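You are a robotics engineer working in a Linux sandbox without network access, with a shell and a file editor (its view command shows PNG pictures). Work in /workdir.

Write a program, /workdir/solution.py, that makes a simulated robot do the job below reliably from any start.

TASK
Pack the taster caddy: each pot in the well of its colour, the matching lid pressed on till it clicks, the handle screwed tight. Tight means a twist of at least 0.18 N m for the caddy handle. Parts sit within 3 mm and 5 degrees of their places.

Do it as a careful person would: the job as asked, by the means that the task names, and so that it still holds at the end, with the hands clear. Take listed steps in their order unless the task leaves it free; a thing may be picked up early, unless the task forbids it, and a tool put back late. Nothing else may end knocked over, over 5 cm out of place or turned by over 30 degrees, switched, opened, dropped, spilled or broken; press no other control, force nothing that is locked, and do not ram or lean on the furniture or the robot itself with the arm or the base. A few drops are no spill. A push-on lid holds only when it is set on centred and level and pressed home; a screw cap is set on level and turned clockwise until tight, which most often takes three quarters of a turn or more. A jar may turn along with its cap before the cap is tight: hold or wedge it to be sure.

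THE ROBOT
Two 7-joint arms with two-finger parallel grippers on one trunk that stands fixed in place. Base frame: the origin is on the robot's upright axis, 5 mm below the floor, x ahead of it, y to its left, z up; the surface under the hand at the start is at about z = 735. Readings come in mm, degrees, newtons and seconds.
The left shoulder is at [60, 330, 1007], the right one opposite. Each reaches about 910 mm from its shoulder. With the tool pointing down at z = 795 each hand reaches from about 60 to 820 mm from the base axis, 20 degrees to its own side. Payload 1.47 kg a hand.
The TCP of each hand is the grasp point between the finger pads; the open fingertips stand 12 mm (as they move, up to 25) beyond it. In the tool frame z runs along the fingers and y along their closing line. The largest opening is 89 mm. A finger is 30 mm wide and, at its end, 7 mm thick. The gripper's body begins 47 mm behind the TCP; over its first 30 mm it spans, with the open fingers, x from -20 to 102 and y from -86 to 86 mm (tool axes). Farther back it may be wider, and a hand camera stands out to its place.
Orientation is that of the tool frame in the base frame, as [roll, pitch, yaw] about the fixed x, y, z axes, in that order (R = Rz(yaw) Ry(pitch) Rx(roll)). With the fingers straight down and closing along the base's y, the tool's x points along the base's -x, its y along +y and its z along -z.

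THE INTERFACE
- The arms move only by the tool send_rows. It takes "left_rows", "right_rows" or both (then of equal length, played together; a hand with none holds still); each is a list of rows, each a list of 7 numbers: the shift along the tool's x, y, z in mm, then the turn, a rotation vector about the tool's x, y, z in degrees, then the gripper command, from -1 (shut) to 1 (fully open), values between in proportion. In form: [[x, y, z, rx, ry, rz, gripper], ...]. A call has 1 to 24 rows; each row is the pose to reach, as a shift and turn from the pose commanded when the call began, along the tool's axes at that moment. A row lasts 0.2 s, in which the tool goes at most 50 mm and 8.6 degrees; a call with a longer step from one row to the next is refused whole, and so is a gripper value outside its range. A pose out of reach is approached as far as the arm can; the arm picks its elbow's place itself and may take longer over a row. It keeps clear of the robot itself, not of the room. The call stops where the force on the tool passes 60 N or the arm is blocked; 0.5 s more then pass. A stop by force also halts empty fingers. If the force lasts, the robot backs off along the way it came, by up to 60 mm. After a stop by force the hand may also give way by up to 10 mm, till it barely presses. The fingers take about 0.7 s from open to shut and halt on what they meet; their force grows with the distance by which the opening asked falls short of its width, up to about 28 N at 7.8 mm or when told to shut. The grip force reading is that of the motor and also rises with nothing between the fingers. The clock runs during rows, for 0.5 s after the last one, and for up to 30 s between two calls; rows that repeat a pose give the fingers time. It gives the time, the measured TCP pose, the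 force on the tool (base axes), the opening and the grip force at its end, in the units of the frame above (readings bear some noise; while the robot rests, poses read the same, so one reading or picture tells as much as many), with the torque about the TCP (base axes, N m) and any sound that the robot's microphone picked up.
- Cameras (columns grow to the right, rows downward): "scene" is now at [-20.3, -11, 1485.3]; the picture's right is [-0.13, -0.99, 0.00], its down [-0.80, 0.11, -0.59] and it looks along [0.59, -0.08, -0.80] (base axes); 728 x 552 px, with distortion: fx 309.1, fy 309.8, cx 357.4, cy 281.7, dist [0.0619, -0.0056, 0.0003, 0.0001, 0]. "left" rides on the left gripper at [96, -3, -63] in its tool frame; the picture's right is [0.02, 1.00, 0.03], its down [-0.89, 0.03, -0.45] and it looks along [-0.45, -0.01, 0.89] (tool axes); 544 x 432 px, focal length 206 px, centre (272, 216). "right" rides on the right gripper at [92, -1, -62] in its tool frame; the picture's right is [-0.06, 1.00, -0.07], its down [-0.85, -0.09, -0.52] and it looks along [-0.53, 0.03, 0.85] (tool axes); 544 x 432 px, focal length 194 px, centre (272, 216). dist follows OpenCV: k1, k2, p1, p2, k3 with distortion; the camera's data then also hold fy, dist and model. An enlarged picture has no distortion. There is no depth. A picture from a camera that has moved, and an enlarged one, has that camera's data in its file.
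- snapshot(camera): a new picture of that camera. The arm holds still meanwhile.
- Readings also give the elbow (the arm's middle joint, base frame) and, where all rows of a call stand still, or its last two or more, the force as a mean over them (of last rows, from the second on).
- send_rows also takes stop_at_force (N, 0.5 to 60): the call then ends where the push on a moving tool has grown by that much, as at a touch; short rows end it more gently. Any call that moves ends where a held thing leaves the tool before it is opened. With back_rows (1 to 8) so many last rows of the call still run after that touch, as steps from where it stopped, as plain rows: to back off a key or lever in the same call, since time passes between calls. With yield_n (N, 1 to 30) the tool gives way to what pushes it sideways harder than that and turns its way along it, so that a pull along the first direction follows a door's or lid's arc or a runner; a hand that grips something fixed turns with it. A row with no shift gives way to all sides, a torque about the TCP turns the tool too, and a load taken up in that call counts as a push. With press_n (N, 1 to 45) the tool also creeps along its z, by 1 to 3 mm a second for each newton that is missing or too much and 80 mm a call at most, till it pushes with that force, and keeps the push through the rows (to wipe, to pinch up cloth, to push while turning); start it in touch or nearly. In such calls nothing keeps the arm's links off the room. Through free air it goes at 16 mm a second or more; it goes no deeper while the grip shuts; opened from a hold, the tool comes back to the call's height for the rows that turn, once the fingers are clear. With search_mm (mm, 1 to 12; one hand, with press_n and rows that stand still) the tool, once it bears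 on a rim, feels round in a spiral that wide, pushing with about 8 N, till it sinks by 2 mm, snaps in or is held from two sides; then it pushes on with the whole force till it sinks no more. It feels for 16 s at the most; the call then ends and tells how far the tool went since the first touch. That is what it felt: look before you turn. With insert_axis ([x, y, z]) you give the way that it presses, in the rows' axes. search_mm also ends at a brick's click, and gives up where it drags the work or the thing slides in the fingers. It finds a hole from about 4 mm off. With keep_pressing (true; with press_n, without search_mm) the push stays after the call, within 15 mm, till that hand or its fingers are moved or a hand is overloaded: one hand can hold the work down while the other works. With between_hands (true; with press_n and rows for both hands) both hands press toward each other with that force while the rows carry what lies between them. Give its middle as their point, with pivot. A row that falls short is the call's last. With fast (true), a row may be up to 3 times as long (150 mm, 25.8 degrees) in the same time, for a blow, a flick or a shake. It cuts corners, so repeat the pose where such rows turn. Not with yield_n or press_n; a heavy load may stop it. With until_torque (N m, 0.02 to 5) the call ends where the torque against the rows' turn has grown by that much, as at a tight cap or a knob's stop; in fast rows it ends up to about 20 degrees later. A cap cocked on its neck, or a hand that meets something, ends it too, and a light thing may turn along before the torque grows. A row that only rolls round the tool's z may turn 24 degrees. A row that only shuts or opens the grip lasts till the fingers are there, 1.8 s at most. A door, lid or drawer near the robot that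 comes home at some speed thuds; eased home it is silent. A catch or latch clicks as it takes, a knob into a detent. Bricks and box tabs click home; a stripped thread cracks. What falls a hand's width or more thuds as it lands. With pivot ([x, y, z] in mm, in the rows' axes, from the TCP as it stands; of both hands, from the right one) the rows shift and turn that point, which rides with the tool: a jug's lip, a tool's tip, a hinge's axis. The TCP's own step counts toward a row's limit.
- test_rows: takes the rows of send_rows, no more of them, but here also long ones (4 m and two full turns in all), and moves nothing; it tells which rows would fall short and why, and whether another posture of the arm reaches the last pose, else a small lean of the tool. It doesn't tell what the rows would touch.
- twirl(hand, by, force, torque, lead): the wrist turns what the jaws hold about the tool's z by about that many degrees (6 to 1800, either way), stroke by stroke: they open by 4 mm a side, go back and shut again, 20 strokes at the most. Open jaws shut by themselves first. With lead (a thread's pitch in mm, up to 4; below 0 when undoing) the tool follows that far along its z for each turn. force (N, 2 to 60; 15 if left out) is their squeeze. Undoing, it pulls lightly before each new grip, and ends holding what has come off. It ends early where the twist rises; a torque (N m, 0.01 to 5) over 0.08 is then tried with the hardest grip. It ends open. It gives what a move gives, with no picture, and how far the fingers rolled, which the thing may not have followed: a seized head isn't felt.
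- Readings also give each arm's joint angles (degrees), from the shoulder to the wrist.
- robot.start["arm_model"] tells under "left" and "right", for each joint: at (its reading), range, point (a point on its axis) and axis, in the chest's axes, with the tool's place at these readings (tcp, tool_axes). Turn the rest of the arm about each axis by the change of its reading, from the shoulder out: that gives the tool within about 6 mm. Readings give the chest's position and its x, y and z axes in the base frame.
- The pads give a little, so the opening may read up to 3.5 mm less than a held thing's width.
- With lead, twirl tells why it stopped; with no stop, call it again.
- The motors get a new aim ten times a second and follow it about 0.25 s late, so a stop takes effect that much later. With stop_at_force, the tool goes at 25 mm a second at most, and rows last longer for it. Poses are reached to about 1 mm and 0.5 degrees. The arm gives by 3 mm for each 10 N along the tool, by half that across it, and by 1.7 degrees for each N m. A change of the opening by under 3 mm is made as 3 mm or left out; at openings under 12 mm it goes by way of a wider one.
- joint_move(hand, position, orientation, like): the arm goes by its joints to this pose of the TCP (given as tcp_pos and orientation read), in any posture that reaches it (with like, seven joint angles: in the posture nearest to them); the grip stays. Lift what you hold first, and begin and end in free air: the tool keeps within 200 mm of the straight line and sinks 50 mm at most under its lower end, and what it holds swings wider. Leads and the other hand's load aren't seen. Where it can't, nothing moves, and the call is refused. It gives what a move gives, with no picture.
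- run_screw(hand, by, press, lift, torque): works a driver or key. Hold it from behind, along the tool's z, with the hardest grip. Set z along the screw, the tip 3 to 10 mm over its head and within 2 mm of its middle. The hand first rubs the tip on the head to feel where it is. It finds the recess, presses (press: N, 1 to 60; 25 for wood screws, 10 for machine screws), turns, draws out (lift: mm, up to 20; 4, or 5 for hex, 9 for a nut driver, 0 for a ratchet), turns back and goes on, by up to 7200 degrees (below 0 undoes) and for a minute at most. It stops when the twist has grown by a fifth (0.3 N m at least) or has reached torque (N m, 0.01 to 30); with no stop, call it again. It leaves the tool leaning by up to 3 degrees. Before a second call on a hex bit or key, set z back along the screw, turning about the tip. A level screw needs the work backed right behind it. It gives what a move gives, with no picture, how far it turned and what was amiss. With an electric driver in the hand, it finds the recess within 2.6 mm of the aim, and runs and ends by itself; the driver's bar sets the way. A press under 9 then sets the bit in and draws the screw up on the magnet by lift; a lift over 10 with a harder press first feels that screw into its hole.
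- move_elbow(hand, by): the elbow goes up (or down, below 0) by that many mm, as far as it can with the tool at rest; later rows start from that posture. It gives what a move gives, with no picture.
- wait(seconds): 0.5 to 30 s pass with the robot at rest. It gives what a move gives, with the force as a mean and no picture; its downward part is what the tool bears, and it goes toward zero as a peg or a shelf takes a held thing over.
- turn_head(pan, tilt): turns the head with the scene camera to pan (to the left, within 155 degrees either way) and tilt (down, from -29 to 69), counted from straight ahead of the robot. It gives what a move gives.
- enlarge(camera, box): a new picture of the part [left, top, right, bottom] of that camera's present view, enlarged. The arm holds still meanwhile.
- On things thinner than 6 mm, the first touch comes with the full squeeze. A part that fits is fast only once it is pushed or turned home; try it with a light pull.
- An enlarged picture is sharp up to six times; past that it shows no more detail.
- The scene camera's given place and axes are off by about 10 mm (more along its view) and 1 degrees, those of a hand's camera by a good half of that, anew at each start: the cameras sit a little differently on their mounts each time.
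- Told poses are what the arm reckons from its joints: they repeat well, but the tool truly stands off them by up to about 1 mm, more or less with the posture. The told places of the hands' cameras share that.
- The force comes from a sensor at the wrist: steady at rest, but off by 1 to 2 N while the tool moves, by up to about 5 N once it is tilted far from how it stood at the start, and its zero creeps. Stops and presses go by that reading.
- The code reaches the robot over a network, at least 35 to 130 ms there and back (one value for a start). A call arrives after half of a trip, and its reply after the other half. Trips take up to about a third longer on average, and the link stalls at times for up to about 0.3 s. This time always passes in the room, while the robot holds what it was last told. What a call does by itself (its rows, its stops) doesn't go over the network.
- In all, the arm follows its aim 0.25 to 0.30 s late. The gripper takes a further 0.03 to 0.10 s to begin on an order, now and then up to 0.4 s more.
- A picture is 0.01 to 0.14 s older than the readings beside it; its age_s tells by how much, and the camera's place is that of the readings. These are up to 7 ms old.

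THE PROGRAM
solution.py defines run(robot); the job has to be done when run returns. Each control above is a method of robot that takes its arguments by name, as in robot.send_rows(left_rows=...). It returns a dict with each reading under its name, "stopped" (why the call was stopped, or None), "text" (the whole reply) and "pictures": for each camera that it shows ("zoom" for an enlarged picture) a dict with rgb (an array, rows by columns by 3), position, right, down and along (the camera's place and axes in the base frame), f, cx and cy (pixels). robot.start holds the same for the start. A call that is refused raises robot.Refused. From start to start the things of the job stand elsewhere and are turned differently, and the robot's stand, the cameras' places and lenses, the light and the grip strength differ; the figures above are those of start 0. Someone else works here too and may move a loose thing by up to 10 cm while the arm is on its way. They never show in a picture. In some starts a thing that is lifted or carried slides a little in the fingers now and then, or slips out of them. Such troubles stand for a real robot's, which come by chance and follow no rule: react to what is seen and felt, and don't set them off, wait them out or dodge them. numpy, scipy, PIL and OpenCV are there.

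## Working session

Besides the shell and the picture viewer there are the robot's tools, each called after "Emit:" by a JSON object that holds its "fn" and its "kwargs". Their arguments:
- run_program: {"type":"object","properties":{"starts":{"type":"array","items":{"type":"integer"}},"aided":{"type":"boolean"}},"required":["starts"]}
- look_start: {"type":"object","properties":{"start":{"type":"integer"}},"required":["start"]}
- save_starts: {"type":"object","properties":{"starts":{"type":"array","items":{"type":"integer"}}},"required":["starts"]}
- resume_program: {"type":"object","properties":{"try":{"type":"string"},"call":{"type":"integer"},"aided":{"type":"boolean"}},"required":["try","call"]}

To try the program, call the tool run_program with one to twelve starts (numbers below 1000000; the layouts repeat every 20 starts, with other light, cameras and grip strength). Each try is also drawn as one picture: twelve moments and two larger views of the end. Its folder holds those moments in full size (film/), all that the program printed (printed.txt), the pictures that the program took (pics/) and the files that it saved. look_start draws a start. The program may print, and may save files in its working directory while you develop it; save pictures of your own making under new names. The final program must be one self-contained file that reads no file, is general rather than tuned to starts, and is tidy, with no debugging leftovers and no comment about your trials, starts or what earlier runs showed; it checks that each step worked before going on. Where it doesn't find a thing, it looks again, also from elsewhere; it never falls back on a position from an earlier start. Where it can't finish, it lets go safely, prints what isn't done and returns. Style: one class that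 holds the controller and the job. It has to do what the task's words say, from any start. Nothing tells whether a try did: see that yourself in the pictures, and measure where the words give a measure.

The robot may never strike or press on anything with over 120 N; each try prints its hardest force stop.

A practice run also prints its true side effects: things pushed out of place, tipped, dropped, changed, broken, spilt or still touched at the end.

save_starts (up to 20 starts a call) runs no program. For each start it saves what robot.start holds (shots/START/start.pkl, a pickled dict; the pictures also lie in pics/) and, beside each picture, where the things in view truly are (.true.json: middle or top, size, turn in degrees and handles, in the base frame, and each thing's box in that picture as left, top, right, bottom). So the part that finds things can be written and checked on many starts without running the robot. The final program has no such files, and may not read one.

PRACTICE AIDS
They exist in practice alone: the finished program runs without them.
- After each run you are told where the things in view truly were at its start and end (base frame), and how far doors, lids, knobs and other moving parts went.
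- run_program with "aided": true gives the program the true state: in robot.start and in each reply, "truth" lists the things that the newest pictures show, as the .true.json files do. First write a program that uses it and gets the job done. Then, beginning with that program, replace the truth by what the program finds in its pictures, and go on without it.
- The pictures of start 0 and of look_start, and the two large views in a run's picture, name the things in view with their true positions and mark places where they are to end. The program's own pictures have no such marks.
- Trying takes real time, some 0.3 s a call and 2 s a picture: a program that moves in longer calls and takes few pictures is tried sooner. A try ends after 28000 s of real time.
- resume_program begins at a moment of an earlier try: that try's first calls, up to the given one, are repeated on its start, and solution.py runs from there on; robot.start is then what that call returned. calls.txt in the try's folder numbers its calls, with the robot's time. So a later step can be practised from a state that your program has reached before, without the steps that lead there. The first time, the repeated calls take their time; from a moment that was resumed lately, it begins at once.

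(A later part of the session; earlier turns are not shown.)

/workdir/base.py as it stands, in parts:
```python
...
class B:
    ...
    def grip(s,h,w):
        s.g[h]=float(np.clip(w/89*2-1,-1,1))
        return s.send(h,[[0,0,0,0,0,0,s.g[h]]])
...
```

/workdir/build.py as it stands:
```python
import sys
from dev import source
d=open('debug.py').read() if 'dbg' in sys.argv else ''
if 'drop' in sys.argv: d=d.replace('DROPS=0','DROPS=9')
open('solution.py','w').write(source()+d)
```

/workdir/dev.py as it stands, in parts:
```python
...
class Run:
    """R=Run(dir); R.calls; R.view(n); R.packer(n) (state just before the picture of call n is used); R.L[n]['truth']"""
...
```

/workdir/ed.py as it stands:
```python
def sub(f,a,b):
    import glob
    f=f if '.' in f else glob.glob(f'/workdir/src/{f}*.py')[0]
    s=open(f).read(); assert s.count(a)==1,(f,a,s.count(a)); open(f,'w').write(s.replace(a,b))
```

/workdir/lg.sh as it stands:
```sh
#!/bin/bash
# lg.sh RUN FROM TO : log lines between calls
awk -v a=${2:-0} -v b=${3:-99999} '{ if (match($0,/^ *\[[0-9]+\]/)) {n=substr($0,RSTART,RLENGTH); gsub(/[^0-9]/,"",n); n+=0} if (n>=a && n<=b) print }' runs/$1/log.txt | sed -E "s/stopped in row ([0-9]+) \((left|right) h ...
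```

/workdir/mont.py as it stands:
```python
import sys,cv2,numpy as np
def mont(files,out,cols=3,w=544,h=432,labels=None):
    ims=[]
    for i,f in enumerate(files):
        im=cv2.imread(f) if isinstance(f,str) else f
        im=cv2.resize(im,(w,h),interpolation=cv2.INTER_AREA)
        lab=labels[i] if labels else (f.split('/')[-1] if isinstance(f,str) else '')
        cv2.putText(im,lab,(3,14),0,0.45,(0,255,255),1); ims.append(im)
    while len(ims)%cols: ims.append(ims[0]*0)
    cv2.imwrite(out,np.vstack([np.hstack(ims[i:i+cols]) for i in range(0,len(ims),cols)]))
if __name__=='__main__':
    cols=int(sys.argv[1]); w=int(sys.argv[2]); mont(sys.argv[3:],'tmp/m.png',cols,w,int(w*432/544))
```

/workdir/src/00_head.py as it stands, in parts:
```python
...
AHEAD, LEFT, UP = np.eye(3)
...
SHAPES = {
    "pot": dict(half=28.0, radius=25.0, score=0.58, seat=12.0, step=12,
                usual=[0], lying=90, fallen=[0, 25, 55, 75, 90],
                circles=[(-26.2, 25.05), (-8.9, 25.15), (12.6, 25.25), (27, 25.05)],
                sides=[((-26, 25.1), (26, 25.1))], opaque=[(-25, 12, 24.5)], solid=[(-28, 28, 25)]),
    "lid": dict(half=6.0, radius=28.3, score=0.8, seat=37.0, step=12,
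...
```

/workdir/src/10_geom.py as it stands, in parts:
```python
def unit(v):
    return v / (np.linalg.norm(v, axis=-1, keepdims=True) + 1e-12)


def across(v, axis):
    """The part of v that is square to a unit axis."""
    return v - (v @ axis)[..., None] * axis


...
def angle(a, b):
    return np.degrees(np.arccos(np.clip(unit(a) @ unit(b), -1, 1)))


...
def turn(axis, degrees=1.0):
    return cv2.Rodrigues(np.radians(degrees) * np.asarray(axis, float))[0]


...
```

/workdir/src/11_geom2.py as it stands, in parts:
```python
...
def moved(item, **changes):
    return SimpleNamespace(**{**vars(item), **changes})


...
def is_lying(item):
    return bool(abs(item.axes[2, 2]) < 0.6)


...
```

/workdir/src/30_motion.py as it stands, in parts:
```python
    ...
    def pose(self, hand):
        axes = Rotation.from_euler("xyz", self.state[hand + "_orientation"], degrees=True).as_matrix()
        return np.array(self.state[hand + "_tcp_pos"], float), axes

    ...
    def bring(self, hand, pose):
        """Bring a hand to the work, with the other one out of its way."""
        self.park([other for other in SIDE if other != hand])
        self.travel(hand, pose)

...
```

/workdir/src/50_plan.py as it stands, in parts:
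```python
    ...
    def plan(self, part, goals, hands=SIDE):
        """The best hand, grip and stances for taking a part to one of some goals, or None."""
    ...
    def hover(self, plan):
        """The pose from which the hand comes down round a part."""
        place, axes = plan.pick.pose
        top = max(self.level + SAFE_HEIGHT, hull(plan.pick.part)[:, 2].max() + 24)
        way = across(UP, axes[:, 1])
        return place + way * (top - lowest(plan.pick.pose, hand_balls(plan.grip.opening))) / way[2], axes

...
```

```bash
cd /workdir && mkdir -p old/v025 && cp src/*.py old/v025/ && python3 - <<'E'
from ed import sub
sub('50','''        hand, grip, pose = plan.hand, plan.grip, plan.pick.pose
        self.opening[hand] = grip.opening
''','''        hand, grip, pose = plan.hand, plan.grip, plan.pick.pose
        if angle(pose[1][:, 2], self.pose(hand)[1][:, 2]) > 25:
            self.bring(hand, self.hover(plan))
        self.opening[hand] = grip.opening
''')
sub('23','''    axis = part.axes[:, 2]
    if is_lying(part):
        x = unit(across(-UP, axis)) * np.sign(grip.axes[0, 2])
        return [moved(part, axes=np.array([x, np.cross(axis, x), axis]).T)]
    return [moved(part, axes=part.axes @ turn(UP, yaw)) for yaw in range(0, 360, 12)]
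''','''    axes, yaws = part.axes, range(0, 360, 12)
    if is_lying(part):
        x = unit(across(-UP, axes[:, 2])) * np.sign(grip.axes[0, 2])
        axes, yaws = np.array([x, np.cross(axes[:, 2], x), axes[:, 2]]).T, SHAPES[part.kind]["rolls"]
    return [moved(part, axes=axes @ turn(UP, yaw)) for yaw in yaws]
''')
sub('00','''usual=[0], lying=90, fallen=[0, 25, 55, 75, 90],''','''usual=[0], lying=90, fallen=[0, 25, 55, 75, 90], rolls=[0, 15, -15, 30, -30],''')
sub('00','''usual=[0], lying=90, fallen=[0, 25, 50, 70, 90],''','''usual=[0], lying=90, fallen=[0, 25, 50, 70, 90], rolls=[0, 20, -20],''')
sub('00','''fallen=[0, 45, 70, 88.7, 107, 132],''','''fallen=[0, 45, 70, 88.7, 107, 132], rolls=[0],''')
sub('50','''            option.merit = min(gap, 8) + min(gap, 20) / 6 + min(option.ease, 25) / 8 + 8 * min(option.margin, 0)
''','''            option.merit = min(gap, 8) + min(gap, 20) / 6 + min(option.ease, 25) / 8 + 8 * min(option.margin, 0)
            option.merit -= 20 * is_lying(part) * abs(option.pose[1][2, 1])
''')
sub('23','''"pot": [(tilt, 0, 14, 0, abs(abs(tilt) - 90) / 6) for tilt in (-110, -90, -70, 70, 90, 110)],''','''"pot": [(side * tilt, 0, back, 0, abs(tilt - 90) / 6 + 7 - back / 2)
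                        for side in (-1, 1) for tilt in (55, 72, 90, 108, 125) for back in (14, 6)],''')
E
python3 build.py dbg && python3 -c "import solution"
```

```text
(no output)
```

Emit:
{"fn": "run_program", "kwargs": {"starts": [108,109,112,115,117,118], "aided": true}}

```text
start 108: the program ran to its end; ended at 921 s after 511 calls; force stops 0; side effects: none; picture: runs/026_start108/film.png
truly, at the start (base frame, mm): taster caddy middle [578.0, 65.0, 741.0], turned 107.0 degrees; red cracker pot middle [534.0, -259.0, 758.0], turned -79.0 degrees; green cracker pot middle [511.0, 315.0, 758.0], turned -173.0 degrees; orange cracker pot middle [421.0, -258.0, 758.0], turned 142.0 degrees; cream cracker pot middle [364.0, 373.0, 758.0], turned 110.0 degrees; red pot lid middle [590.0, -182.0, 735.0], turned -61.0 degrees; green pot lid middle [452.0, -156.0, 735.0], turned -159.0 degrees; orange pot lid middle [645.0, 243.0, 727.0], turned 52.0 degrees; cream pot lid middle [327.0, 299.0, 735.0], turned -154.0 degrees; caddy handle middle [413.0, -99.0, 742.0], turned 174.0 degrees; caddy parts board middle [536.0, -192.0, 725.0], turned -88.0 degrees; caddy parts board middle [473.0, 328.0, 725.0], turned -99.0 degrees
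truly, at the end (base frame, mm): taster caddy middle [578.0, 65.0, 741.0], turned 101.0 degrees; red cracker pot middle [539.0, 7.0, 760.0], turned -62.0 degrees; green cracker pot middle [520.0, 104.0, 760.0], turned 157.0 degrees; orange cracker pot middle [636.0, 26.0, 760.0], turned 173.0 degrees; cream cracker pot middle [617.0, 123.0, 760.0], turned 81.0 degrees; red pot lid middle [539.0, 7.0, 785.0], turned -63.0 degrees; green pot lid middle [520.0, 104.0, 785.0], turned -146.0 degrees; orange pot lid middle [636.0, 26.0, 785.0], turned 25.0 degrees; cream pot lid middle [617.0, 123.0, 785.0], turned -171.0 degrees; caddy handle middle [578.0, 65.0, 802.0], turned -135.0 degrees; brown mailer front wall middle [446.0, -648.0, 722.0], turned to 0.0 degrees (shut 90.0, open 0.0); brown mailer left front ear middle [412.0, -530.0, 722.0], turned to -0.0 degrees (shut 90.0, open 0.0); brown mailer right front ear middle [481.0, -765.0, 722.0], turned to -0.0 degrees (shut 90.0, open 0.0); brown mailer middle [530.0, -623.0, 722.0], turned -74.0 degrees; brown mailer left outer wall middle [495.0, -503.0, 722.0], turned to 0.0 degrees (shut 90.0, open 0.0); brown mailer left wall top middle [486.0, -474.0, 722.0], turned to 0.0 degrees (shut 90.0, open 0.0)
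truly, parts that move: brown mailer front wall turns from 90 (shut) to 0 (open) degrees: 0 at the start, 0 to 0 on the way, 0 at the end; brown mailer left front ear turns from 90 (shut) to 0 (open) degrees: -0 at the start, -0 to -0 on the way, -0 at the end; brown mailer right front ear turns from 90 (shut) to 0 (open) degrees: -0 at the start, -0 to -0 on the way, -0 at the end; brown mailer left outer wall turns from 90 (shut) to 0 (open) degrees: 0 at the start, 0 to 0 on the way, 0 at the end; brown mailer left wall top turns from 90 (shut) to 0 (open) degrees: 0 at the start, 0 to 0 on the way, 0 at the end; brown mailer left inner wall turns from 90 (shut) to 0 (open) degrees: 0 at the start, 0 to 0 on the way, 0 at the end; brown mailer left back ear turns from 90 (shut) to 0 (open) degrees: 0 at the start, 0 to 0 on the way, 0 at the end; brown mailer left lid wing turns from 90 (shut) to 0 (open) degrees: 0 at the start, 0 to 0 on the way, 0 at the end
Looking again: the red lid slipped out of the fingers.
Looking again: the handle slipped out of the fingers.
The caddy is packed.
cpu 154

start 109: the program ran to its end; ended at 478 s after 261 calls; force stops 0; side effects: none; picture: runs/026_start109/film.png
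truly, at the start (base frame, mm): taster caddy middle [536.0, -55.0, 750.0], turned -57.0 degrees; red cracker pot middle [646.0, 221.0, 766.0], turned -93.0 degrees; green cracker pot middle [444.0, 250.0, 766.0], turned -138.0 degrees; orange cracker pot middle [551.0, -239.0, 766.0], turned -99.0 degrees; cream cracker pot middle [682.0, -351.0, 766.0], turned 179.0 degrees; red pot lid middle [490.0, -259.0, 745.0], turned 88.0 degrees; green pot lid middle [411.0, -216.0, 742.0], turned 10.0 degrees; orange pot lid middle [565.0, -359.0, 745.0], turned -91.0 degrees; cream pot lid middle [609.0, 138.0, 745.0], turned -85.0 degrees; caddy handle middle [622.0, -234.0, 750.0], turned 170.0 degrees; caddy parts board middle [581.0, 184.0, 736.0], turned 91.0 degrees; caddy parts board middle [552.0, -312.0, 736.0], turned 92.0 degrees; caddy leaflet middle [875.0, 44.0, 864.0], turned -93.0 degrees
truly, at the end (base frame, mm): taster caddy middle [536.0, -54.0, 750.0], turned -57.0 degrees; red cracker pot middle [550.0, 8.0, 767.0], turned -118.0 degrees; green cracker pot middle [599.0, -67.0, 767.0], turned -174.0 degrees; orange cracker pot middle [475.0, -41.0, 767.0], turned -75.0 degrees; cream cracker pot middle [523.0, -116.0, 767.0], turned -158.0 degrees; red pot lid middle [490.0, -259.0, 745.0], turned 88.0 degrees; green pot lid middle [411.0, -216.0, 742.0], turned 10.0 degrees; orange pot lid middle [565.0, -359.0, 745.0], turned -91.0 degrees; cream pot lid middle [523.0, -116.0, 790.0], turned -109.0 degrees; caddy handle middle [622.0, -234.0, 750.0], turned 170.0 degrees; brown mailer left front ear middle [391.0, -739.0, 733.0], turned to -0.0 degrees (shut 90.0, open 0.0); brown mailer left inner wall middle [426.0, -638.0, 733.0], turned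 to 0.0 degrees (shut 90.0, open 0.0); brown mailer left wall top middle [443.0, -662.0, 733.0], turned to 0.0 degrees (shut 90.0, open 0.0); brown mailer left outer wall middle [460.0, -686.0, 733.0], turned to 0.0 degrees (shut 90.0, open 0.0); brown mailer front wall middle [461.0, -839.0, 733.0], turned to 0.0 degrees (shut 90.0, open 0.0); brown mailer left back ear middle [533.0, -639.0, 733.0], turned to 0.0 degrees (shut 90.0, open 0.0)
truly, parts that move: brown mailer left front ear turns from 90 (shut) to 0 (open) degrees: -0 at the start, -0 to -0 on the way, -0 at the end; brown mailer left inner wall turns from 90 (shut) to 0 (open) degrees: 0 at the start, 0 to 0 on the way, 0 at the end; brown mailer left wall top turns from 90 (shut) to 0 (open) degrees: 0 at the start, 0 to 0 on the way, 0 at the end; brown mailer left outer wall turns from 90 (shut) to 0 (open) degrees: 0 at the start, 0 to 0 on the way, 0 at the end; brown mailer front wall turns from 90 (shut) to 0 (open) degrees: 0 at the start, 0 to 0 on the way, 0 at the end; brown mailer left back ear turns from 90 (shut) to 0 (open) degrees: 0 at the start, 0 to 0 on the way, 0 at the end; brown mailer left lid wing turns from 90 (shut) to 0 (open) degrees: 0 at the start, 0 to 0 on the way, 0 at the end; brown mailer tuck flap turns from 90 (shut) to 0 (open) degrees: -0 at the start, -0 to -0 on the way, -0 at the end
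Looking again: the green lid isn't where it was seen.
Looking again: the green lid isn't where it was seen.
Looking again: the green lid isn't where it was seen.
Looking again: the green lid isn't where it was seen.
Looking again: the green lid isn't where it was seen.
Not done: green lid, red lid, orange lid, handle.
cpu 142

start 112: the program ran to its end; ended at 763 s after 440 calls; force stops 0; side effects: none; picture: runs/026_start112/film.png
truly, at the start (base frame, mm): taster caddy middle [642.0, -111.0, 740.0], turned -84.0 degrees; red cracker pot middle [684.0, -368.0, 755.0], turned -64.0 degrees; green cracker pot middle [729.0, 173.0, 747.0], turned -19.0 degrees; orange cracker pot middle [451.0, -317.0, 755.0], turned 162.0 degrees; cream cracker pot middle [669.0, 7.0, 747.0], turned 92.0 degrees; red pot lid middle [602.0, 164.0, 735.0], turned 155.0 degrees; green pot lid middle [504.0, -309.0, 735.0], turned -168.0 degrees; orange pot lid middle [454.0, -419.0, 735.0], turned -142.0 degrees; cream pot lid middle [467.0, 17.0, 735.0], turned 65.0 degrees; caddy handle middle [685.0, -267.0, 740.0], turned -25.0 degrees; caddy parts board middle [565.0, -346.0, 725.0], turned -87.0 degrees; caddy leaflet middle [889.0, -229.0, 854.0], turned -102.0 degrees; caddy parts board middle [561.0, 106.0, 725.0], turned -76.0 degrees
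truly, at the end (base frame, mm): taster caddy middle [641.0, -110.0, 740.0], turned -90.0 degrees; red cracker pot middle [687.0, -66.0, 757.0], turned -47.0 degrees; green cracker pot middle [685.0, -157.0, 757.0], turned -86.0 degrees; orange cracker pot middle [596.0, -64.0, 757.0], turned 180.0 degrees; cream cracker pot middle [594.0, -155.0, 757.0], turned 74.0 degrees; red pot lid middle [687.0, -66.0, 780.0], turned 124.0 degrees; green pot lid middle [685.0, -157.0, 780.0], turned -163.0 degrees; orange pot lid middle [596.0, -64.0, 780.0], turned -112.0 degrees; cream pot lid middle [594.0, -155.0, 780.0], turned 34.0 degrees; caddy handle middle [641.0, -110.0, 796.0], turned -15.0 degrees; brown mailer front wall middle [388.0, -841.0, 722.0], turned to 0.0 degrees (shut 90.0, open 0.0); brown mailer left front ear middle [458.0, -741.0, 722.0], turned to -0.0 degrees (shut 90.0, open 0.0); brown mailer right front ear middle [319.0, -942.0, 722.0], turned to -0.0 degrees (shut 90.0, open 0.0); brown mailer middle [460.0, -891.0, 722.0], turned -125.0 degrees; brown mailer left outer wall middle [531.0, -788.0, 722.0], turned to 0.0 degrees (shut 90.0, open 0.0); brown mailer left wall top middle [548.0, -764.0, 722.0], turned to 0.0 degrees (shut 90.0, open 0.0)
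truly, parts that move: brown mailer front wall turns from 90 (shut) to 0 (open) degrees: 0 at the start, 0 to 0 on the way, 0 at the end; brown mailer left front ear turns from 90 (shut) to 0 (open) degrees: -0 at the start, -0 to -0 on the way, -0 at the end; brown mailer left outer wall turns from 90 (shut) to 0 (open) degrees: 0 at the start, 0 to 0 on the way, 0 at the end; brown mailer left wall top turns from 90 (shut) to 0 (open) degrees: 0 at the start, 0 to 0 on the way, 0 at the end; brown mailer left inner wall turns from 90 (shut) to 0 (open) degrees: 0 at the start, 0 to 0 on the way, 0 at the end; brown mailer right front ear turns from 90 (shut) to 0 (open) degrees: -0 at the start, -0 to -0 on the way, -0 at the end
Looking again: the green pot doesn't stand in its well.
The caddy is packed.
cpu 107

start 115: the program ran to its end; ended at 983 s after 514 calls; force stops 0; side effects: none; picture: runs/026_start115/film.png
truly, at the start (base frame, mm): taster caddy middle [606.0, -30.0, 741.0], turned 13.0 degrees; red cracker pot middle [549.0, -283.0, 756.0], turned -141.0 degrees; green cracker pot middle [737.0, 183.0, 749.0], turned -172.0 degrees; orange cracker pot middle [578.0, -388.0, 756.0], turned -36.0 degrees; cream cracker pot middle [457.0, 82.0, 753.0], turned 56.0 degrees; red pot lid middle [448.0, -177.0, 736.0], turned 99.0 degrees; green pot lid middle [493.0, 273.0, 736.0], turned 122.0 degrees; orange pot lid middle [630.0, 304.0, 736.0], turned -123.0 degrees; cream pot lid middle [620.0, -331.0, 736.0], turned 162.0 degrees; caddy handle middle [454.0, -333.0, 745.0], turned 129.0 degrees; caddy parts board middle [513.0, -269.0, 726.0], turned -113.0 degrees; caddy parts board middle [560.0, 213.0, 726.0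], turned -85.0 degrees
truly, at the end (base frame, mm): taster caddy middle [606.0, -30.0, 741.0], turned 13.0 degrees; red cracker pot middle [552.0, 3.0, 758.0], turned -117.0 degrees; green cracker pot middle [640.0, 24.0, 758.0], turned 168.0 degrees; orange cracker pot middle [571.0, -83.0, 758.0], turned 1.0 degrees; cream cracker pot middle [660.0, -64.0, 758.0], turned 56.0 degrees; red pot lid middle [552.0, 3.0, 782.0], turned 124.0 degrees; green pot lid middle [640.0, 24.0, 782.0], turned 97.0 degrees; orange pot lid middle [571.0, -83.0, 782.0], turned -160.0 degrees; cream pot lid middle [660.0, -64.0, 782.0], turned -175.0 degrees; caddy handle middle [606.0, -30.0, 797.0], turned 171.0 degrees; brown mailer right front ear middle [244.0, -747.0, 724.0], turned to -0.0 degrees (shut 90.0, open 0.0); brown mailer front wall middle [341.0, -672.0, 724.0], turned to 0.0 degrees (shut 90.0, open 0.0); brown mailer right outer wall middle [295.0, -817.0, 724.0], turned to 0.0 degrees (shut 90.0, open 0.0); brown mailer right wall top middle [271.0, -836.0, 724.0], turned to 0.0 degrees (shut 90.0, open 0.0); brown mailer middle [394.0, -741.0, 724.0], turned -142.0 degrees; brown mailer right inner wall middle [248.0, -853.0, 724.0], turned to 0.0 degrees (shut 90.0, open 0.0)
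truly, parts that move: brown mailer right front ear turns from 90 (shut) to 0 (open) degrees: -0 at the start, -0 to -0 on the way, -0 at the end; brown mailer front wall turns from 90 (shut) to 0 (open) degrees: 0 at the start, 0 to 0 on the way, 0 at the end; brown mailer right outer wall turns from 90 (shut) to 0 (open) degrees: 0 at the start, 0 to 0 on the way, 0 at the end; brown mailer right wall top turns from 90 (shut) to 0 (open) degrees: 0 at the start, 0 to 0 on the way, 0 at the end; brown mailer right inner wall turns from 90 (shut) to 0 (open) degrees: 0 at the start, 0 to 0 on the way, 0 at the end; brown mailer left front ear turns from 90 (shut) to 0 (open) degrees: -0 at the start, -0 to -0 on the way, -0 at the end; brown mailer back wall turns from 90 (shut) to 0 (open) degrees: -0 at the start, -0 to -0 on the way, -0 at the end; brown mailer left outer wall turns from 90 (shut) to 0 (open) degrees: 0 at the start, 0 to 0 on the way, 0 at the end
Looking again: the orange pot slipped out of the fingers.
Looking again: the green pot isn't where it was seen.
Looking again: the handle slipped out of the fingers.
Looking again: the handle slipped out of the fingers.
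The caddy is packed.
cpu 216

start 117: the program ran to its end; ended at 703 s after 418 calls; force stops 0; side effects: none; picture: runs/026_start117/film.png
truly, at the start (base frame, mm): taster caddy middle [557.0, 189.0, 757.0], turned -70.0 degrees; red cracker pot middle [710.0, -100.0, 773.0], turned -73.0 degrees; green cracker pot middle [579.0, 471.0, 773.0], turned 78.0 degrees; orange cracker pot middle [590.0, -59.0, 773.0], turned 56.0 degrees; cream cracker pot middle [343.0, 248.0, 765.0], turned -12.0 degrees; red pot lid middle [354.0, 444.0, 750.0], turned -71.0 degrees; green pot lid middle [425.0, -142.0, 748.0], turned -101.0 degrees; orange pot lid middle [440.0, 429.0, 750.0], turned -71.0 degrees; cream pot lid middle [505.0, 18.0, 750.0], turned 94.0 degrees; caddy handle middle [607.0, 87.0, 752.0], turned 98.0 degrees; caddy parts board middle [570.0, -67.0, 740.0], turned -86.0 degrees
truly, at the end (base frame, mm): taster caddy middle [558.0, 189.0, 757.0], turned -70.0 degrees; red cracker pot middle [586.0, 251.0, 775.0], turned -13.0 degrees; green cracker pot middle [620.0, 160.0, 775.0], turned 42.0 degrees; orange cracker pot middle [493.0, 218.0, 775.0], turned 79.0 degrees; cream cracker pot middle [527.0, 126.0, 775.0], turned -11.0 degrees; red pot lid middle [586.0, 251.0, 801.0], turned -96.0 degrees; green pot lid middle [620.0, 160.0, 801.0], turned -54.0 degrees; orange pot lid middle [493.0, 218.0, 801.0], turned -95.0 degrees; cream pot lid middle [527.0, 126.0, 801.0], turned 106.0 degrees; caddy handle middle [607.0, 87.0, 753.0], turned 98.0 degrees; brown mailer right front ear middle [556.0, -651.0, 738.0], turned to -0.0 degrees (shut 90.0, open 0.0)
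truly, parts that move: brown mailer right front ear turns from 90 (shut) to 0 (open) degrees: -0 at the start, -0 to -0 on the way, -0 at the end; brown mailer left inner wall turns from 90 (shut) to 0 (open) degrees: 0 at the start, 0 to 0 on the way, 0 at the end; brown mailer left front ear turns from 90 (shut) to 0 (open) degrees: -0 at the start, -0 to -0 on the way, -0 at the end; brown mailer left wall top turns from 90 (shut) to 0 (open) degrees: 0 at the start, 0 to 0 on the way, 0 at the end; brown mailer left outer wall turns from 90 (shut) to 0 (open) degrees: 0 at the start, 0 to 0 on the way, 0 at the end
Looking again: the orange lid isn't where it was seen.
Looking again: the fingers met something on their way to the handle.
Looking again: the fingers can't get at the handle.
Looking again: the fingers met something on their way to the handle.
Looking again: the fingers met something on their way to the handle.
Looking again: the fingers can't get at the handle.
Looking again: the fingers can't get at the handle.
Looking again: the fingers met something on their way to the handle.
Looking again: the fingers can't get at the handle.
Looking again: the fingers can't get at the handle.
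Not done: handle.
cpu 164

start 118: the program ran to its end; ended at 770 s after 414 calls; force stops 0; side effects: none; picture: runs/026_start118/film.png
truly, at the start (base frame, mm): taster caddy middle [503.0, 118.0, 742.0], turned -103.0 degrees; red cracker pot middle [527.0, -153.0, 757.0], turned -114.0 degrees; green cracker pot middle [728.0, 221.0, 749.0], turned 174.0 degrees; orange cracker pot middle [696.0, 374.0, 757.0], turned 27.0 degrees; cream cracker pot middle [564.0, -23.0, 757.0], turned -158.0 degrees; red pot lid middle [486.0, 306.0, 737.0], turned 33.0 degrees; green pot lid middle [418.0, -10.0, 737.0], turned -116.0 degrees; orange pot lid middle [548.0, 386.0, 737.0], turned 56.0 degrees; cream pot lid middle [331.0, -143.0, 729.0], turned -20.0 degrees; caddy handle middle [657.0, -29.0, 742.0], turned 30.0 degrees; caddy parts board middle [515.0, -96.0, 727.0], turned -95.0 degrees; brown mailer left lid wing middle [470.0, -342.0, 725.0], turned to 0.0 degrees (shut 90.0, open 0.0); caddy parts board middle [597.0, 356.0, 727.0], turned -115.0 degrees; brown mailer left back ear middle [383.0, -369.0, 725.0], turned to 0.0 degrees (shut 90.0, open 0.0); brown mailer left inner wall middle [277.0, -353.0, 725.0], turned to 0.0 degrees (shut 90.0, open 0.0)
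truly, at the end (base frame, mm): taster caddy middle [502.0, 119.0, 742.0], turned -101.0 degrees; red cracker pot middle [553.0, 155.0, 759.0], turned -88.0 degrees; green cracker pot middle [537.0, 68.0, 759.0], turned 152.0 degrees; orange cracker pot middle [467.0, 172.0, 759.0], turned 6.0 degrees; cream cracker pot middle [449.0, 84.0, 759.0], turned -155.0 degrees; red pot lid middle [553.0, 155.0, 782.0], turned 22.0 degrees; green pot lid middle [537.0, 68.0, 782.0], turned -102.0 degrees; orange pot lid middle [467.0, 172.0, 782.0], turned 34.0 degrees; cream pot lid middle [449.0, 84.0, 782.0], turned 5.0 degrees; caddy handle middle [502.0, 119.0, 797.0], turned -33.0 degrees; brown mailer right front ear middle [339.0, -665.0, 725.0], turned to -0.0 degrees (shut 90.0, open 0.0); brown mailer front wall middle [283.0, -557.0, 725.0], turned to 0.0 degrees (shut 90.0, open 0.0); cracker sample box middle [319.0, -860.0, 738.0], turned -17.0 degrees; brown mailer right outer wall middle [418.0, -629.0, 725.0], turned to 0.0 degrees (shut 90.0, open 0.0); brown mailer right wall top middle [431.0, -655.0, 725.0], turned to 0.0 degrees (shut 90.0, open 0.0); brown mailer right inner wall middle [444.0, -681.0, 725.0], turned to 0.0 degrees (shut 90.0, open 0.0)
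truly, parts that move: brown mailer left lid wing turns from 90 (shut) to 0 (open) degrees: 0 at the start, 0 to 0 on the way, 0 at the end; brown mailer left back ear turns from 90 (shut) to 0 (open) degrees: 0 at the start, 0 to 0 on the way, 0 at the end; brown mailer left inner wall turns from 90 (shut) to 0 (open) degrees: 0 at the start, 0 to 0 on the way, 0 at the end; brown mailer right front ear turns from 90 (shut) to 0 (open) degrees: -0 at the start, -0 to -0 on the way, -0 at the end; brown mailer front wall turns from 90 (shut) to 0 (open) degrees: 0 at the start, 0 to 0 on the way, 0 at the end; brown mailer right outer wall turns from 90 (shut) to 0 (open) degrees: 0 at the start, 0 to 0 on the way, 0 at the end; brown mailer right wall top turns from 90 (shut) to 0 (open) degrees: 0 at the start, 0 to 0 on the way, 0 at the end; brown mailer right inner wall turns from 90 (shut) to 0 (open) degrees: 0 at the start, 0 to 0 on the way, 0 at the end
Looking again: the cream pot doesn't stand in its well.
The caddy is packed.
cpu 106
```

```bash
cd /workdir && ./lg.sh 026_start109 185 261 230; echo; ./lg.sh 026_start117 315 380 230
```

```text
[192] t300 recognise: 1 green lid [ 410.2 -216.2 741.4] tilt 10.8 sc 0.74 r 0.65 ERR [-0.8 -0.2 -0.6] T11
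[196] t305 recognise: 2 NONE green lid
Looking again: the green lid isnt where it was seen.
[200] t308 follow_caddy: True caddy [535.9 -54.5 756.1] tilt 0.0 sc 0.71 r 0.00 ERR [-0.1 -0.5 0.5] T0 yaw 33.0
[209] t329 inspect: True guess [ 410. -215.5 743.2] r 1.02 -> green lid [ 410.6 -216.1 742.3] tilt 10.9 sc 0.80 r 0.72 ERR [-0.4 -0.1 0.3] T11
[209] t329 search: scene . . . .
[212] t347 recognise: 1 NONE green lid
Looking again: the green lid isnt where it was seen.
[216] t351 follow_caddy: True caddy [535.8 -54.5 756.1] tilt 0.0 sc 0.71 r 0.00 ERR [-0.2 -0.5 0.5] T0 yaw 33.0
[225] t371 inspect: True guess [ 410. -215.4 743.2] r 1.03 -> green lid [ 410.6 -216. 742.1] tilt 10.8 sc 0.82 r 0.72 ERR [-0.4 -0. 0.1] T11
[225] t371 search: scene . . . .
[228] t390 recognise: 1 NONE green lid
Looking again: the green lid isnt where it was seen.
[232] t393 follow_caddy: True caddy [535.8 -54.5 756.1] tilt 0.0 sc 0.71 r 0.00 ERR [-0.2 -0.5 0.5] T0 yaw 33.0
[241] t413 inspect: True guess [ 410. -215.5 743.1] r 1.02 -> green lid [ 410.5 -216. 742.3] tilt 10.8 sc 0.82 r 0.72 ERR [-0.5 -0. 0.3] T11
[241] t413 search: scene . . . .
[244] t432 recognise: 1 NONE green lid
Looking again: the green lid isnt where it was seen.
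[248] t435 follow_caddy: True caddy [535.8 -54.5 756.1] tilt 0.0 sc 0.72 r 0.00 ERR [-0.2 -0.5 0.5] T0 yaw 33.0
[257] t456 inspect: True guess [ 410. -215.5 743.1] r 1.02 -> green lid [ 410.5 -216.1 742.4] tilt 10.9 sc 0.82 r 0.72 ERR [-0.5 -0.1 0.4] T11
[257] t456 search: scene . . . .
[260] t474 recognise: 1 NONE green lid
Looking again: the green lid isnt where it was seen.
Not done: green lid, red lid, orange lid, handle.
cpu 142

 [322] {saf: 3.0} p[494.2, 218.2, 833.6] F[-0.5, -0.7, 0.7] T[0.11, -0.08, -0.01] w13.7 q7 59.1 TOUCH 13
[322] t504 touch_top: orange lid 1.4
 [323] {press_n: 13} p[495.3, 218.1, 833.2] F[-2.7, -0.4, 12.6] T[0.11, 0.02, -0.01] w13.7 q7 59.0 
 [324] {press_n: 21} p[496.1, 217.6, 832.6] F[-4.9, 0.1, 20.8] T[0.16, 0.11, -0.01] w13.9 q7 59.1 
 [325] {press_n: 29} p[496.2, 217.3, 832.4] F[-6.5, 0.2, 29.7] T[0.16, 0.22, -0.01] w14.4 q7 59.1 
 [326] {press_n: 36} p[496.4, 217.1, 832.1] F[-8.3, 1.0, 36.9] T[0.21, 0.34, -0.04] w14.8 q7 59.1 
 [327] {press_n: 41} p[495.6, 217.7, 831.2] F[-11.6, 2.0, 42.5] T[0.23, 0.37, -0.07] w12.4 q7 58.8 [heard: snap] 
 [332] {} p[490.4, 219.1, 856.7] F[-0.4, -0.9, 0.3] T[0.13, -0.06, -0.03] w13.9 q7 59.0 stopped in row 2 (left hand): the held thing left the tool; 
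[335] t522 recognise: 1 handle [606.3 87.1 753.2] tilt 88.7 sc 0.51 r 0.87 ERR [-0.7 0.1 0.2] T89
[339] t527 recognise: 2 handle [606.4 86.8 753.6] tilt 88.7 sc 0.54 r 0.99 ERR [-0.6 -0.2 0.6] T89
 [341] {saf: 4.5} p[610.5, 87.0, 780.2] F[-0.8, -0.4, 1.1] T[0.12, -0.07, -0.02] w26.8 q7 37.3 TOUCH 16
Looking again: the fingers met something on their way to the handle.
[346] t538 follow_caddy: True caddy [558. 188.6 763.2] tilt 0.0 sc 0.79 r 0.00 ERR [-0. -0.4 0. ] T0 yaw 20.0
[346] t538 search: scene .
[349] t550 recognise: 1 handle [606.3 87.1 753.3] tilt 88.6 sc 0.51 r 0.87 ERR [-0.7 0.1 0.3] T89
Looking again: the fingers cant get at the handle.
[353] t553 follow_caddy: True caddy [558.2 188.6 763.2] tilt 0.0 sc 0.79 r 0.00 ERR [ 0.2 -0.4 0. ] T0 yaw 20.0
[353] t553 search: scene .
[356] t564 recognise: 1 handle [611.5 82.4 763.8] tilt 111.0 sc 0.37 r 0.63 ERR [ 4.5 -4.6 10.8] T89
[360] t570 recognise: 2 handle [606.6 86.9 753.3] tilt 89.0 sc 0.53 r 0.98 ERR [-0.4 -0.1 0.3] T89
 [362] {saf: 4.5} p[611.0, 88.0, 780.2] F[-0.6, -0.7, 1.3] T[0.14, -0.07, -0.01] w26.8 q7 35.0 TOUCH 16
Looking again: the fingers met something on their way to the handle.
[367] t582 follow_caddy: True caddy [558. 188.6 763.2] tilt 0.0 sc 0.79 r 0.00 ERR [-0. -0.4 0. ] T0 yaw 20.0
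[367] t582 search: scene .
[370] t595 recognise: 1 handle [606.2 86.8 753.4] tilt 88.6 sc 0.49 r 0.85 ERR [-0.8 -0.2 0.4] T89
[373] t599 recognise: 2 handle [606.5 86.7 753.4] tilt 88.8 sc 0.51 r 1.00 ERR [-0.5 -0.3 0.4] T89
 [375] {saf: 4.5} p[610.5, 88.0, 780.0] F[-0.7, -0.7, 1.3] T[0.17, -0.06, -0.01] w26.8 q7 37.7 TOUCH 16
Looking again: the fingers met something on their way to the handle.
[380] t610 follow_caddy: True caddy [557.9 188.6 763.2] tilt 0.0 sc 0.79 r 0.00 ERR [-0.1 -0.4 0. ] T0 yaw 20.0
[380] t610 search: scene .
```

```bash
cd /workdir && python3 - <<'E'
from dev import *
import os
A=Run('026_start109'); B=Run('026_start117')
os.system("python3 mont.py 3 1500 "+' '.join([A.files[192],A.files[196],A.files[212],B.files[335],B.files[339],B.files[346]]))
E
```

```text
(no output)
```

View /workdir/tmp/m.png

```text
read_image /workdir/tmp/m.png failed: ret.returncode=1, ret.stderr=b'convert: the picture is 4500x2382 pixels; each side may be at most 4096\n'
```

```bash
cd /workdir && python3 - <<'E'
from dev import *
import os
A=Run('026_start109'); B=Run('026_start117')
os.system("python3 mont.py 3 480 "+' '.join([A.files[192],A.files[196],A.files[212],B.files[335],B.files[339],B.files[346]]))
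E
```

```text
(no output)
```

View /workdir/tmp/m.png

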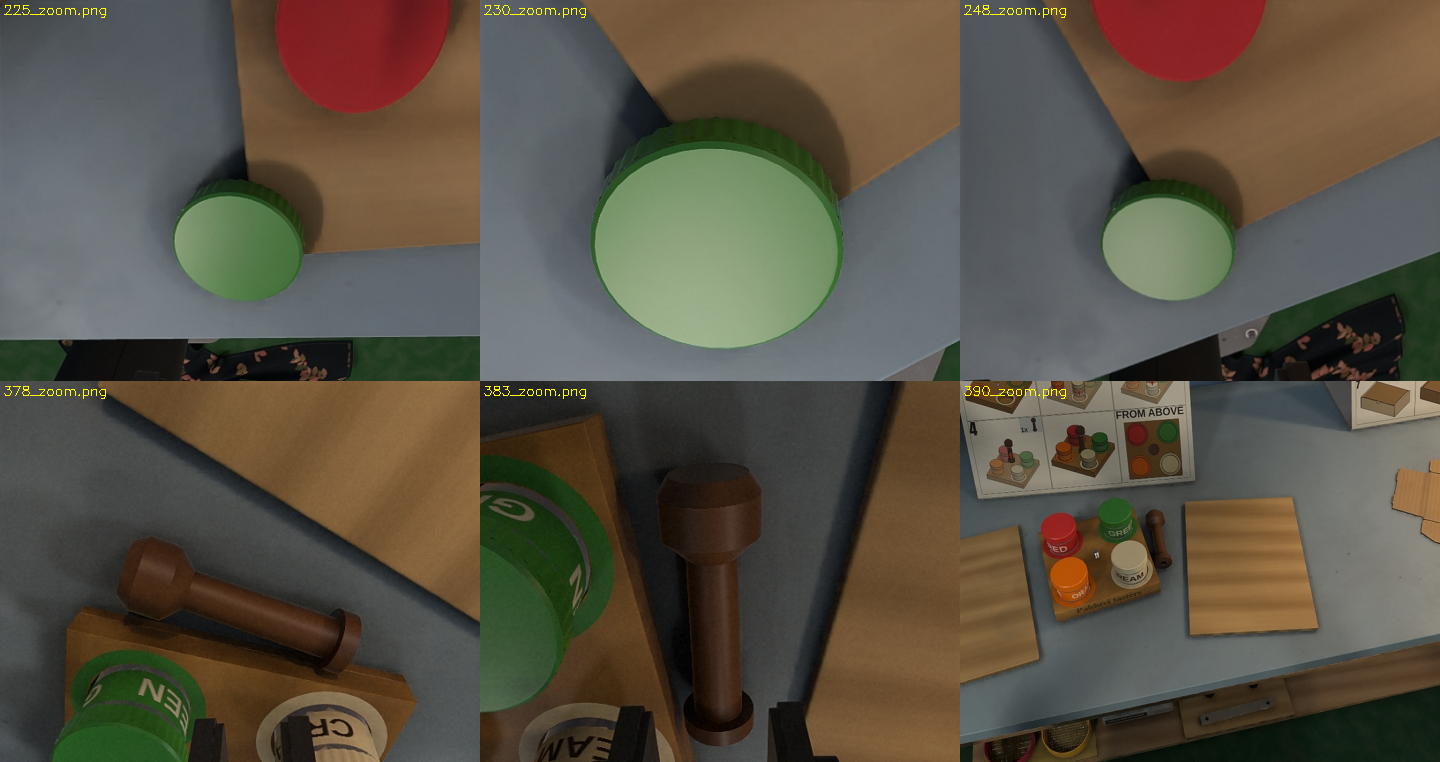

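```bash
cd /workdir && grep -B4 -A5 "doesn't stand" runs/026_start112/log.txt runs/026_start118/log.txt -h | cut -c1-200; echo; grep -h -A4 "Looking again" runs/026_start115/log.txt runs/026_start108/log.txt | cut -c1-200 | grep -v follow_caddy; grep -h "tighten\|touch_top: handle" runs/026_*/log.txt
```

```text
     [162] send_rows {'stop_at_force': 3.0} p[687.2, -150.3, 786.0] F[0.1, -1.0, 0.5] T[0.13, -0.04, 0.04] w47.1 q7 49.1 stopped in row 22 (left hand): the force on the tool changed  
     [163] send_rows {'press_n': 8} p[686.6, -149.8, 786.1] F[-0.7, -0.6, 6.7] T[0.28, 0.05, 0.05] w47.1 q7 49.5   
[171] t250 follow_caddy: True caddy [ 642.2 -110.7  745.7] tilt 0.0 sc 0.80 r 0.00 ERR [0.2 0.3 0.1] T0 yaw 5.9
[171] t250 recognise: 1 NONE green pot
Looking again: the green pot doesn't stand in its well.
[175] t254 follow_caddy: True caddy [ 641.1 -110.9  745.7] tilt 0.0 sc 0.69 r 0.00 ERR [-0.9  0.1  0.1] T0 yaw 5.8
[184] t288 inspect: True guess [ 691.2 -151.   756.9] r 0.90 -> green pot [ 690.6 -150.8  757.3] tilt 0.2 sc 0.55 r 0.72 ERR [-0.4  0.2  0.3] T0
[184] t288 search: scene . . . . . .
[187] t303 recognise: 1 green pot [ 691.  -150.6  757.4] tilt 0.0 sc 0.62 r 1.07 ERR [-0.   0.4  0.4] T0
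[190] t306 recognise: 2 green pot [ 691.  -150.5  757.4] tilt 0.0 sc 0.63 r 1.12 ERR [-0.   0.5  0.4] T0
--
     [117] send_rows {'stop_at_force': 3.0} p[450.0, 83.2, 790.1] F[-0.6, 0.3, 0.2] T[-0.04, -0.06, 0.0] w45.5 q7 33.1 stopped in row 20 (left hand): the force on the tool changed  
     [118] send_rows {'press_n': 8} p[450.3, 82.8, 787.4] F[-0.6, 1.3, 5.3] T[0.03, -0.03, 0.0] w45.5 q7 33.3   
[123] t186 follow_caddy: True caddy [503.1 116.7 748.1] tilt 0.0 sc 0.80 r 0.00 ERR [ 0.1 -1.3  0.5] T0 yaw 76.8
[123] t186 recognise: 1 cream pot [445.8  83.5 753.9] tilt 13.4 sc 0.36 r 0.51 ERR [-4.2 -0.5 -5.1] T0
Looking again: the cream pot doesn't stand in its well.
[127] t190 follow_caddy: True caddy [503.6 116.6 748.1] tilt 0.0 sc 0.72 r 0.00 ERR [ 0.6 -1.4  0.5] T0 yaw 76.9
[136] t223 inspect: True guess [450.1  82.6 759.6] r 0.86 -> cream pot [450.3  82.9 759.8] tilt 0.1 sc 0.46 r 0.72 ERR [ 0.3 -1.1  0.8] T0
[136] t223 search: scene . . . . . . .
[139] t238 recognise: 1 cream pot [449.4  83.7 758.6] tilt 0.0 sc 0.37 r 0.62 ERR [-0.6 -0.3 -0.4] T0
[142] t240 recognise: 2 cream pot [449.8  83.4 759.1] tilt 0.0 sc 0.34 r 0.50 ERR [-0.2 -0.6  0.1] T0

Looking again: the orange pot slipped out of the fingers.
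[123] t201 inspect: True guess [ 582.9 -205.9  754.3] r 1.22 -> orange pot [ 580.8 -205.8  757.1] tilt 0.1 sc 0.68 r 0.72 ERR [0.8 0.2 1.1] T0
[123] t201 search: scene . . . . . . .
[126] t217 recognise: 1 orange pot [ 580.6 -205.8  757. ] tilt 0.0 sc 0.69 r 1.19 ERR [0.6 0.2 1. ] T0
--
Looking again: the green pot isn't where it was seen.
[168] t280 inspect: True guess [769.3 237.2 754.1] r 1.05 -> green pot [773.4 239.3 749.3] tilt 0.1 sc 0.58 r 0.72 ERR [ 0.4 -0.7  0.3] T0
[168] t280 search: scene . . . . . .
[171] t295 recognise: 1 green pot [773.  239.3 749.3] tilt 0.0 sc 0.56 r 0.97 ERR [ 0.  -0.7  0.3] T0
--
Looking again: the handle slipped out of the fingers.
[408] t661 inspect: True guess [ 475.3 -218.4  743.2] r 0.90 -> handle [ 473.  -218.   745.7] tilt 88.7 sc 0.53 r 0.72 ERR [ 1.  -0.   0.7] T89
[408] t661 search: scene .
[412] t699 recognise: 1 handle [ 472.7 -218.7  745.7] tilt 88.9 sc 0.60 r 1.03 ERR [ 0.7 -0.7  0.7] T89
--
Looking again: the handle slipped out of the fingers.
[456] t770 inspect: True guess [ 514.7 -202.5  778. ] r 0.99 -> handle [ 512.9 -202.2  780.6] tilt 0.0 sc 0.60 r 0.72 ERR [ 0.9 -0.2  0.6] T0
[456] t770 search: scene .
[459] t803 recognise: 1 handle [ 512.6 -202.2  780.3] tilt 0.0 sc 0.62 r 1.06 ERR [ 0.6 -0.2  0.3] T0
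--
Looking again: the red lid slipped out of the fingers.
[296] t461 inspect: True guess [ 574.9 -124.4  732.9] r 1.08 -> red lid [ 573.9 -124.6  735.4] tilt 0.0 sc 0.75 r 0.72 ERR [ 0.9 -0.6 -0.6] T0
[296] t461 search: scene . .
[299] t475 recognise: 1 red lid [ 573.7 -124.5  735.5] tilt 0.0 sc 0.75 r 0.94 ERR [ 0.7 -0.5 -0.5] T0
--
Looking again: the handle slipped out of the fingers.
[408] t630 inspect: True guess [ 577.  -147.1  743.8] r 0.93 -> handle [ 576.3 -147.   746.1] tilt 88.5 sc 0.51 r 0.72 ERR [ 1.3 -1.   0.1] T89
[408] t630 search: scene .
[411] t665 recognise: 1 handle [ 576.1 -147.8  745.1] tilt 89.2 sc 0.52 r 0.89 ERR [ 1.1 -1.8 -0.9] T89
[498] t902 tighten: 0.51
[509] t915 touch_top: handle 1.1
[427] t743 tighten: 0.32
[438] t757 touch_top: handle 0.5
[501] t965 tighten: 0.33
[512] t978 touch_top: handle 0.7
[402] t752 tighten: 0.32
[412] t765 touch_top: handle 0.5
```

```bash
cd /workdir && python3 - <<'E'
from dev import *
import os
A=Run('026_start112'); B=Run('026_start118')
os.system("python3 mont.py 3 480 "+' '.join([A.files[171],B.files[123],B.files[142]]))
E
./lg.sh 026_start108 470 511 170
```

```text
[471] t749 check_hold: handle [578.3 64.9 864.9] tilt 0.4 sc 0.57 r 1.05 ERR [ 1.3 -1.1 -0.1] T0 d [-0.6 -0.4 -1.1] [ 0.4 0. -0. ]
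[471] t749 follow_caddy: True caddy [579.3 64.7 747.7] tilt 0.0 sc 0.84 r 0.00 ERR [ 1.3 -0.3 0.6] T0 yaw 16.6
[474] t752 check_hold: handle [579. 65.5 822.4] tilt 0.4 sc 0.56 r 1.05 ERR [ 1. -0.5 0.4] T0 d [0.5 0.2 0. ] [-0. -0. -0.]
[474] t752 follow_caddy: True caddy [579.4 64.8 747.7] tilt 0.0 sc 0.84 r 0.00 ERR [ 1.4 -0.2 0.6] T0 yaw 16.6
 [476] {saf: 3.0} p[578.9, 64.1, 854.8] F[0.5, -0.5, 0.6] T[0.05, 0.12, -0.01] w33.9 q7 -18.0 TOUCH 14
 [477] {press_n: 8} p[578.9, 64.1, 854.8] F[-2.3, -3.2, 7.6] T[-0.01, 0.26, 0.01] w33.9 q7 -18.0 
 [481] twirl {hand: right, by: 720, force: 25, lead: 1.5, torque: 0.12} p[579.9, 65.0, 851.8] F[0.5, -0.4, 0.5] T[0.07, 0.07, -0.02] w50.4 q7 149.6 720.0
 [482] twirl {hand: right, by: 720, force: 25, lead: 1.5, torque: 0.12} p[578.6, 63.6, 849.9] F[0.4, -0.5, 0.5] T[0.09, 0.06, -0.02] w50.4 q7 150.2 720.0
 [483] twirl {hand: right, by: 720, force: 25, lead: 1.5, torque: 0.12} p[578.8, 64.7, 849.0] F[0.4, -0.2, 0.5] T[0.04, 0.05, -0.02] w50.1 q7 84.8 the twist at the wrist 
 [486] {press_n: 12} p[578.8, 64.7, 849.0] F[-2.0, -1.9, 12.1] T[-0.13, 0.3, -0.03] w33.6 q7 84.8 
 [487] {press_n: 12} p[578.8, 64.7, 849.0] F[-2.1, -2.1, 12.0] T[-0.13, 0.31, 0.14] w33.6 q7 85.5 
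 [488] {press_n: 12} p[578.7, 64.7, 849.0] F[0.0, -1.0, 11.3] T[-0.15, 0.32, 0.15] w33.6 q7 86.5 
 [489] {press_n: 12} p[578.7, 64.7, 849.0] F[0.1, -1.0, 11.3] T[-0.15, 0.33, 0.15] w33.6 q7 87.5 
 [490] {press_n: 12} p[578.7, 64.7, 849.0] F[-0.4, -1.5, 12.7] T[-0.19, 0.39, 0.17] w33.6 q7 88.7 
 [491] {press_n: 12} p[578.7, 64.7, 849.0] F[-0.3, -1.5, 12.4] T[-0.19, 0.38, 0.16] w33.6 q7 89.6 
 [492] {press_n: 12} p[578.7, 64.7, 849.0] F[0.6, -1.2, 11.3] T[-0.19, 0.39, 0.18] w33.6 q7 90.8 
 [493] {press_n: 12} p[578.7, 64.7, 849.0] F[0.7, -1.3, 11.2] T[-0.16, 0.4, 0.19] w33.6 q7 92.0 
 [494] {press_n: 12} p[578.8, 64.7, 849.0] F[0.5, -1.4, 11.4] T[-0.14, 0.4, 0.2] w33.6 q7 93.2 
 [495] {press_n: 12} p[578.7, 64.7, 849.0] F[1.4, 0.5, 10.9] T[-0.17, 0.39, 0.2] w33.6 q7 94.2 
 [496] {press_n: 12} p[578.8, 64.7, 849.0] F[0.7, -0.3, 12.5] T[-0.13, 0.43, 0.19] w33.6 q7 95.4 
 [497] {press_n: 12} p[578.8, 64.7, 849.0] F[1.0, 0.1, 11.0] T[-0.13, 0.37, 0.18] w33.6 q7 96.2 
 [498] {press_n: 12} p[578.8, 64.7, 848.9] F[1.1, -0.1, 11.0] T[-0.15, 0.37, 0.49] w33.6 q7 96.9 
[498] t902 tighten: 0.51
 [509] {saf: 3.0} p[579.2, 64.7, 881.9] F[0.1, -0.7, 0.9] T[0.05, 0.05, -0.02] w14.0 q7 97.4 TOUCH 13
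[509] t915 touch_top: handle 1.1
The caddy is packed.
cpu 154
```

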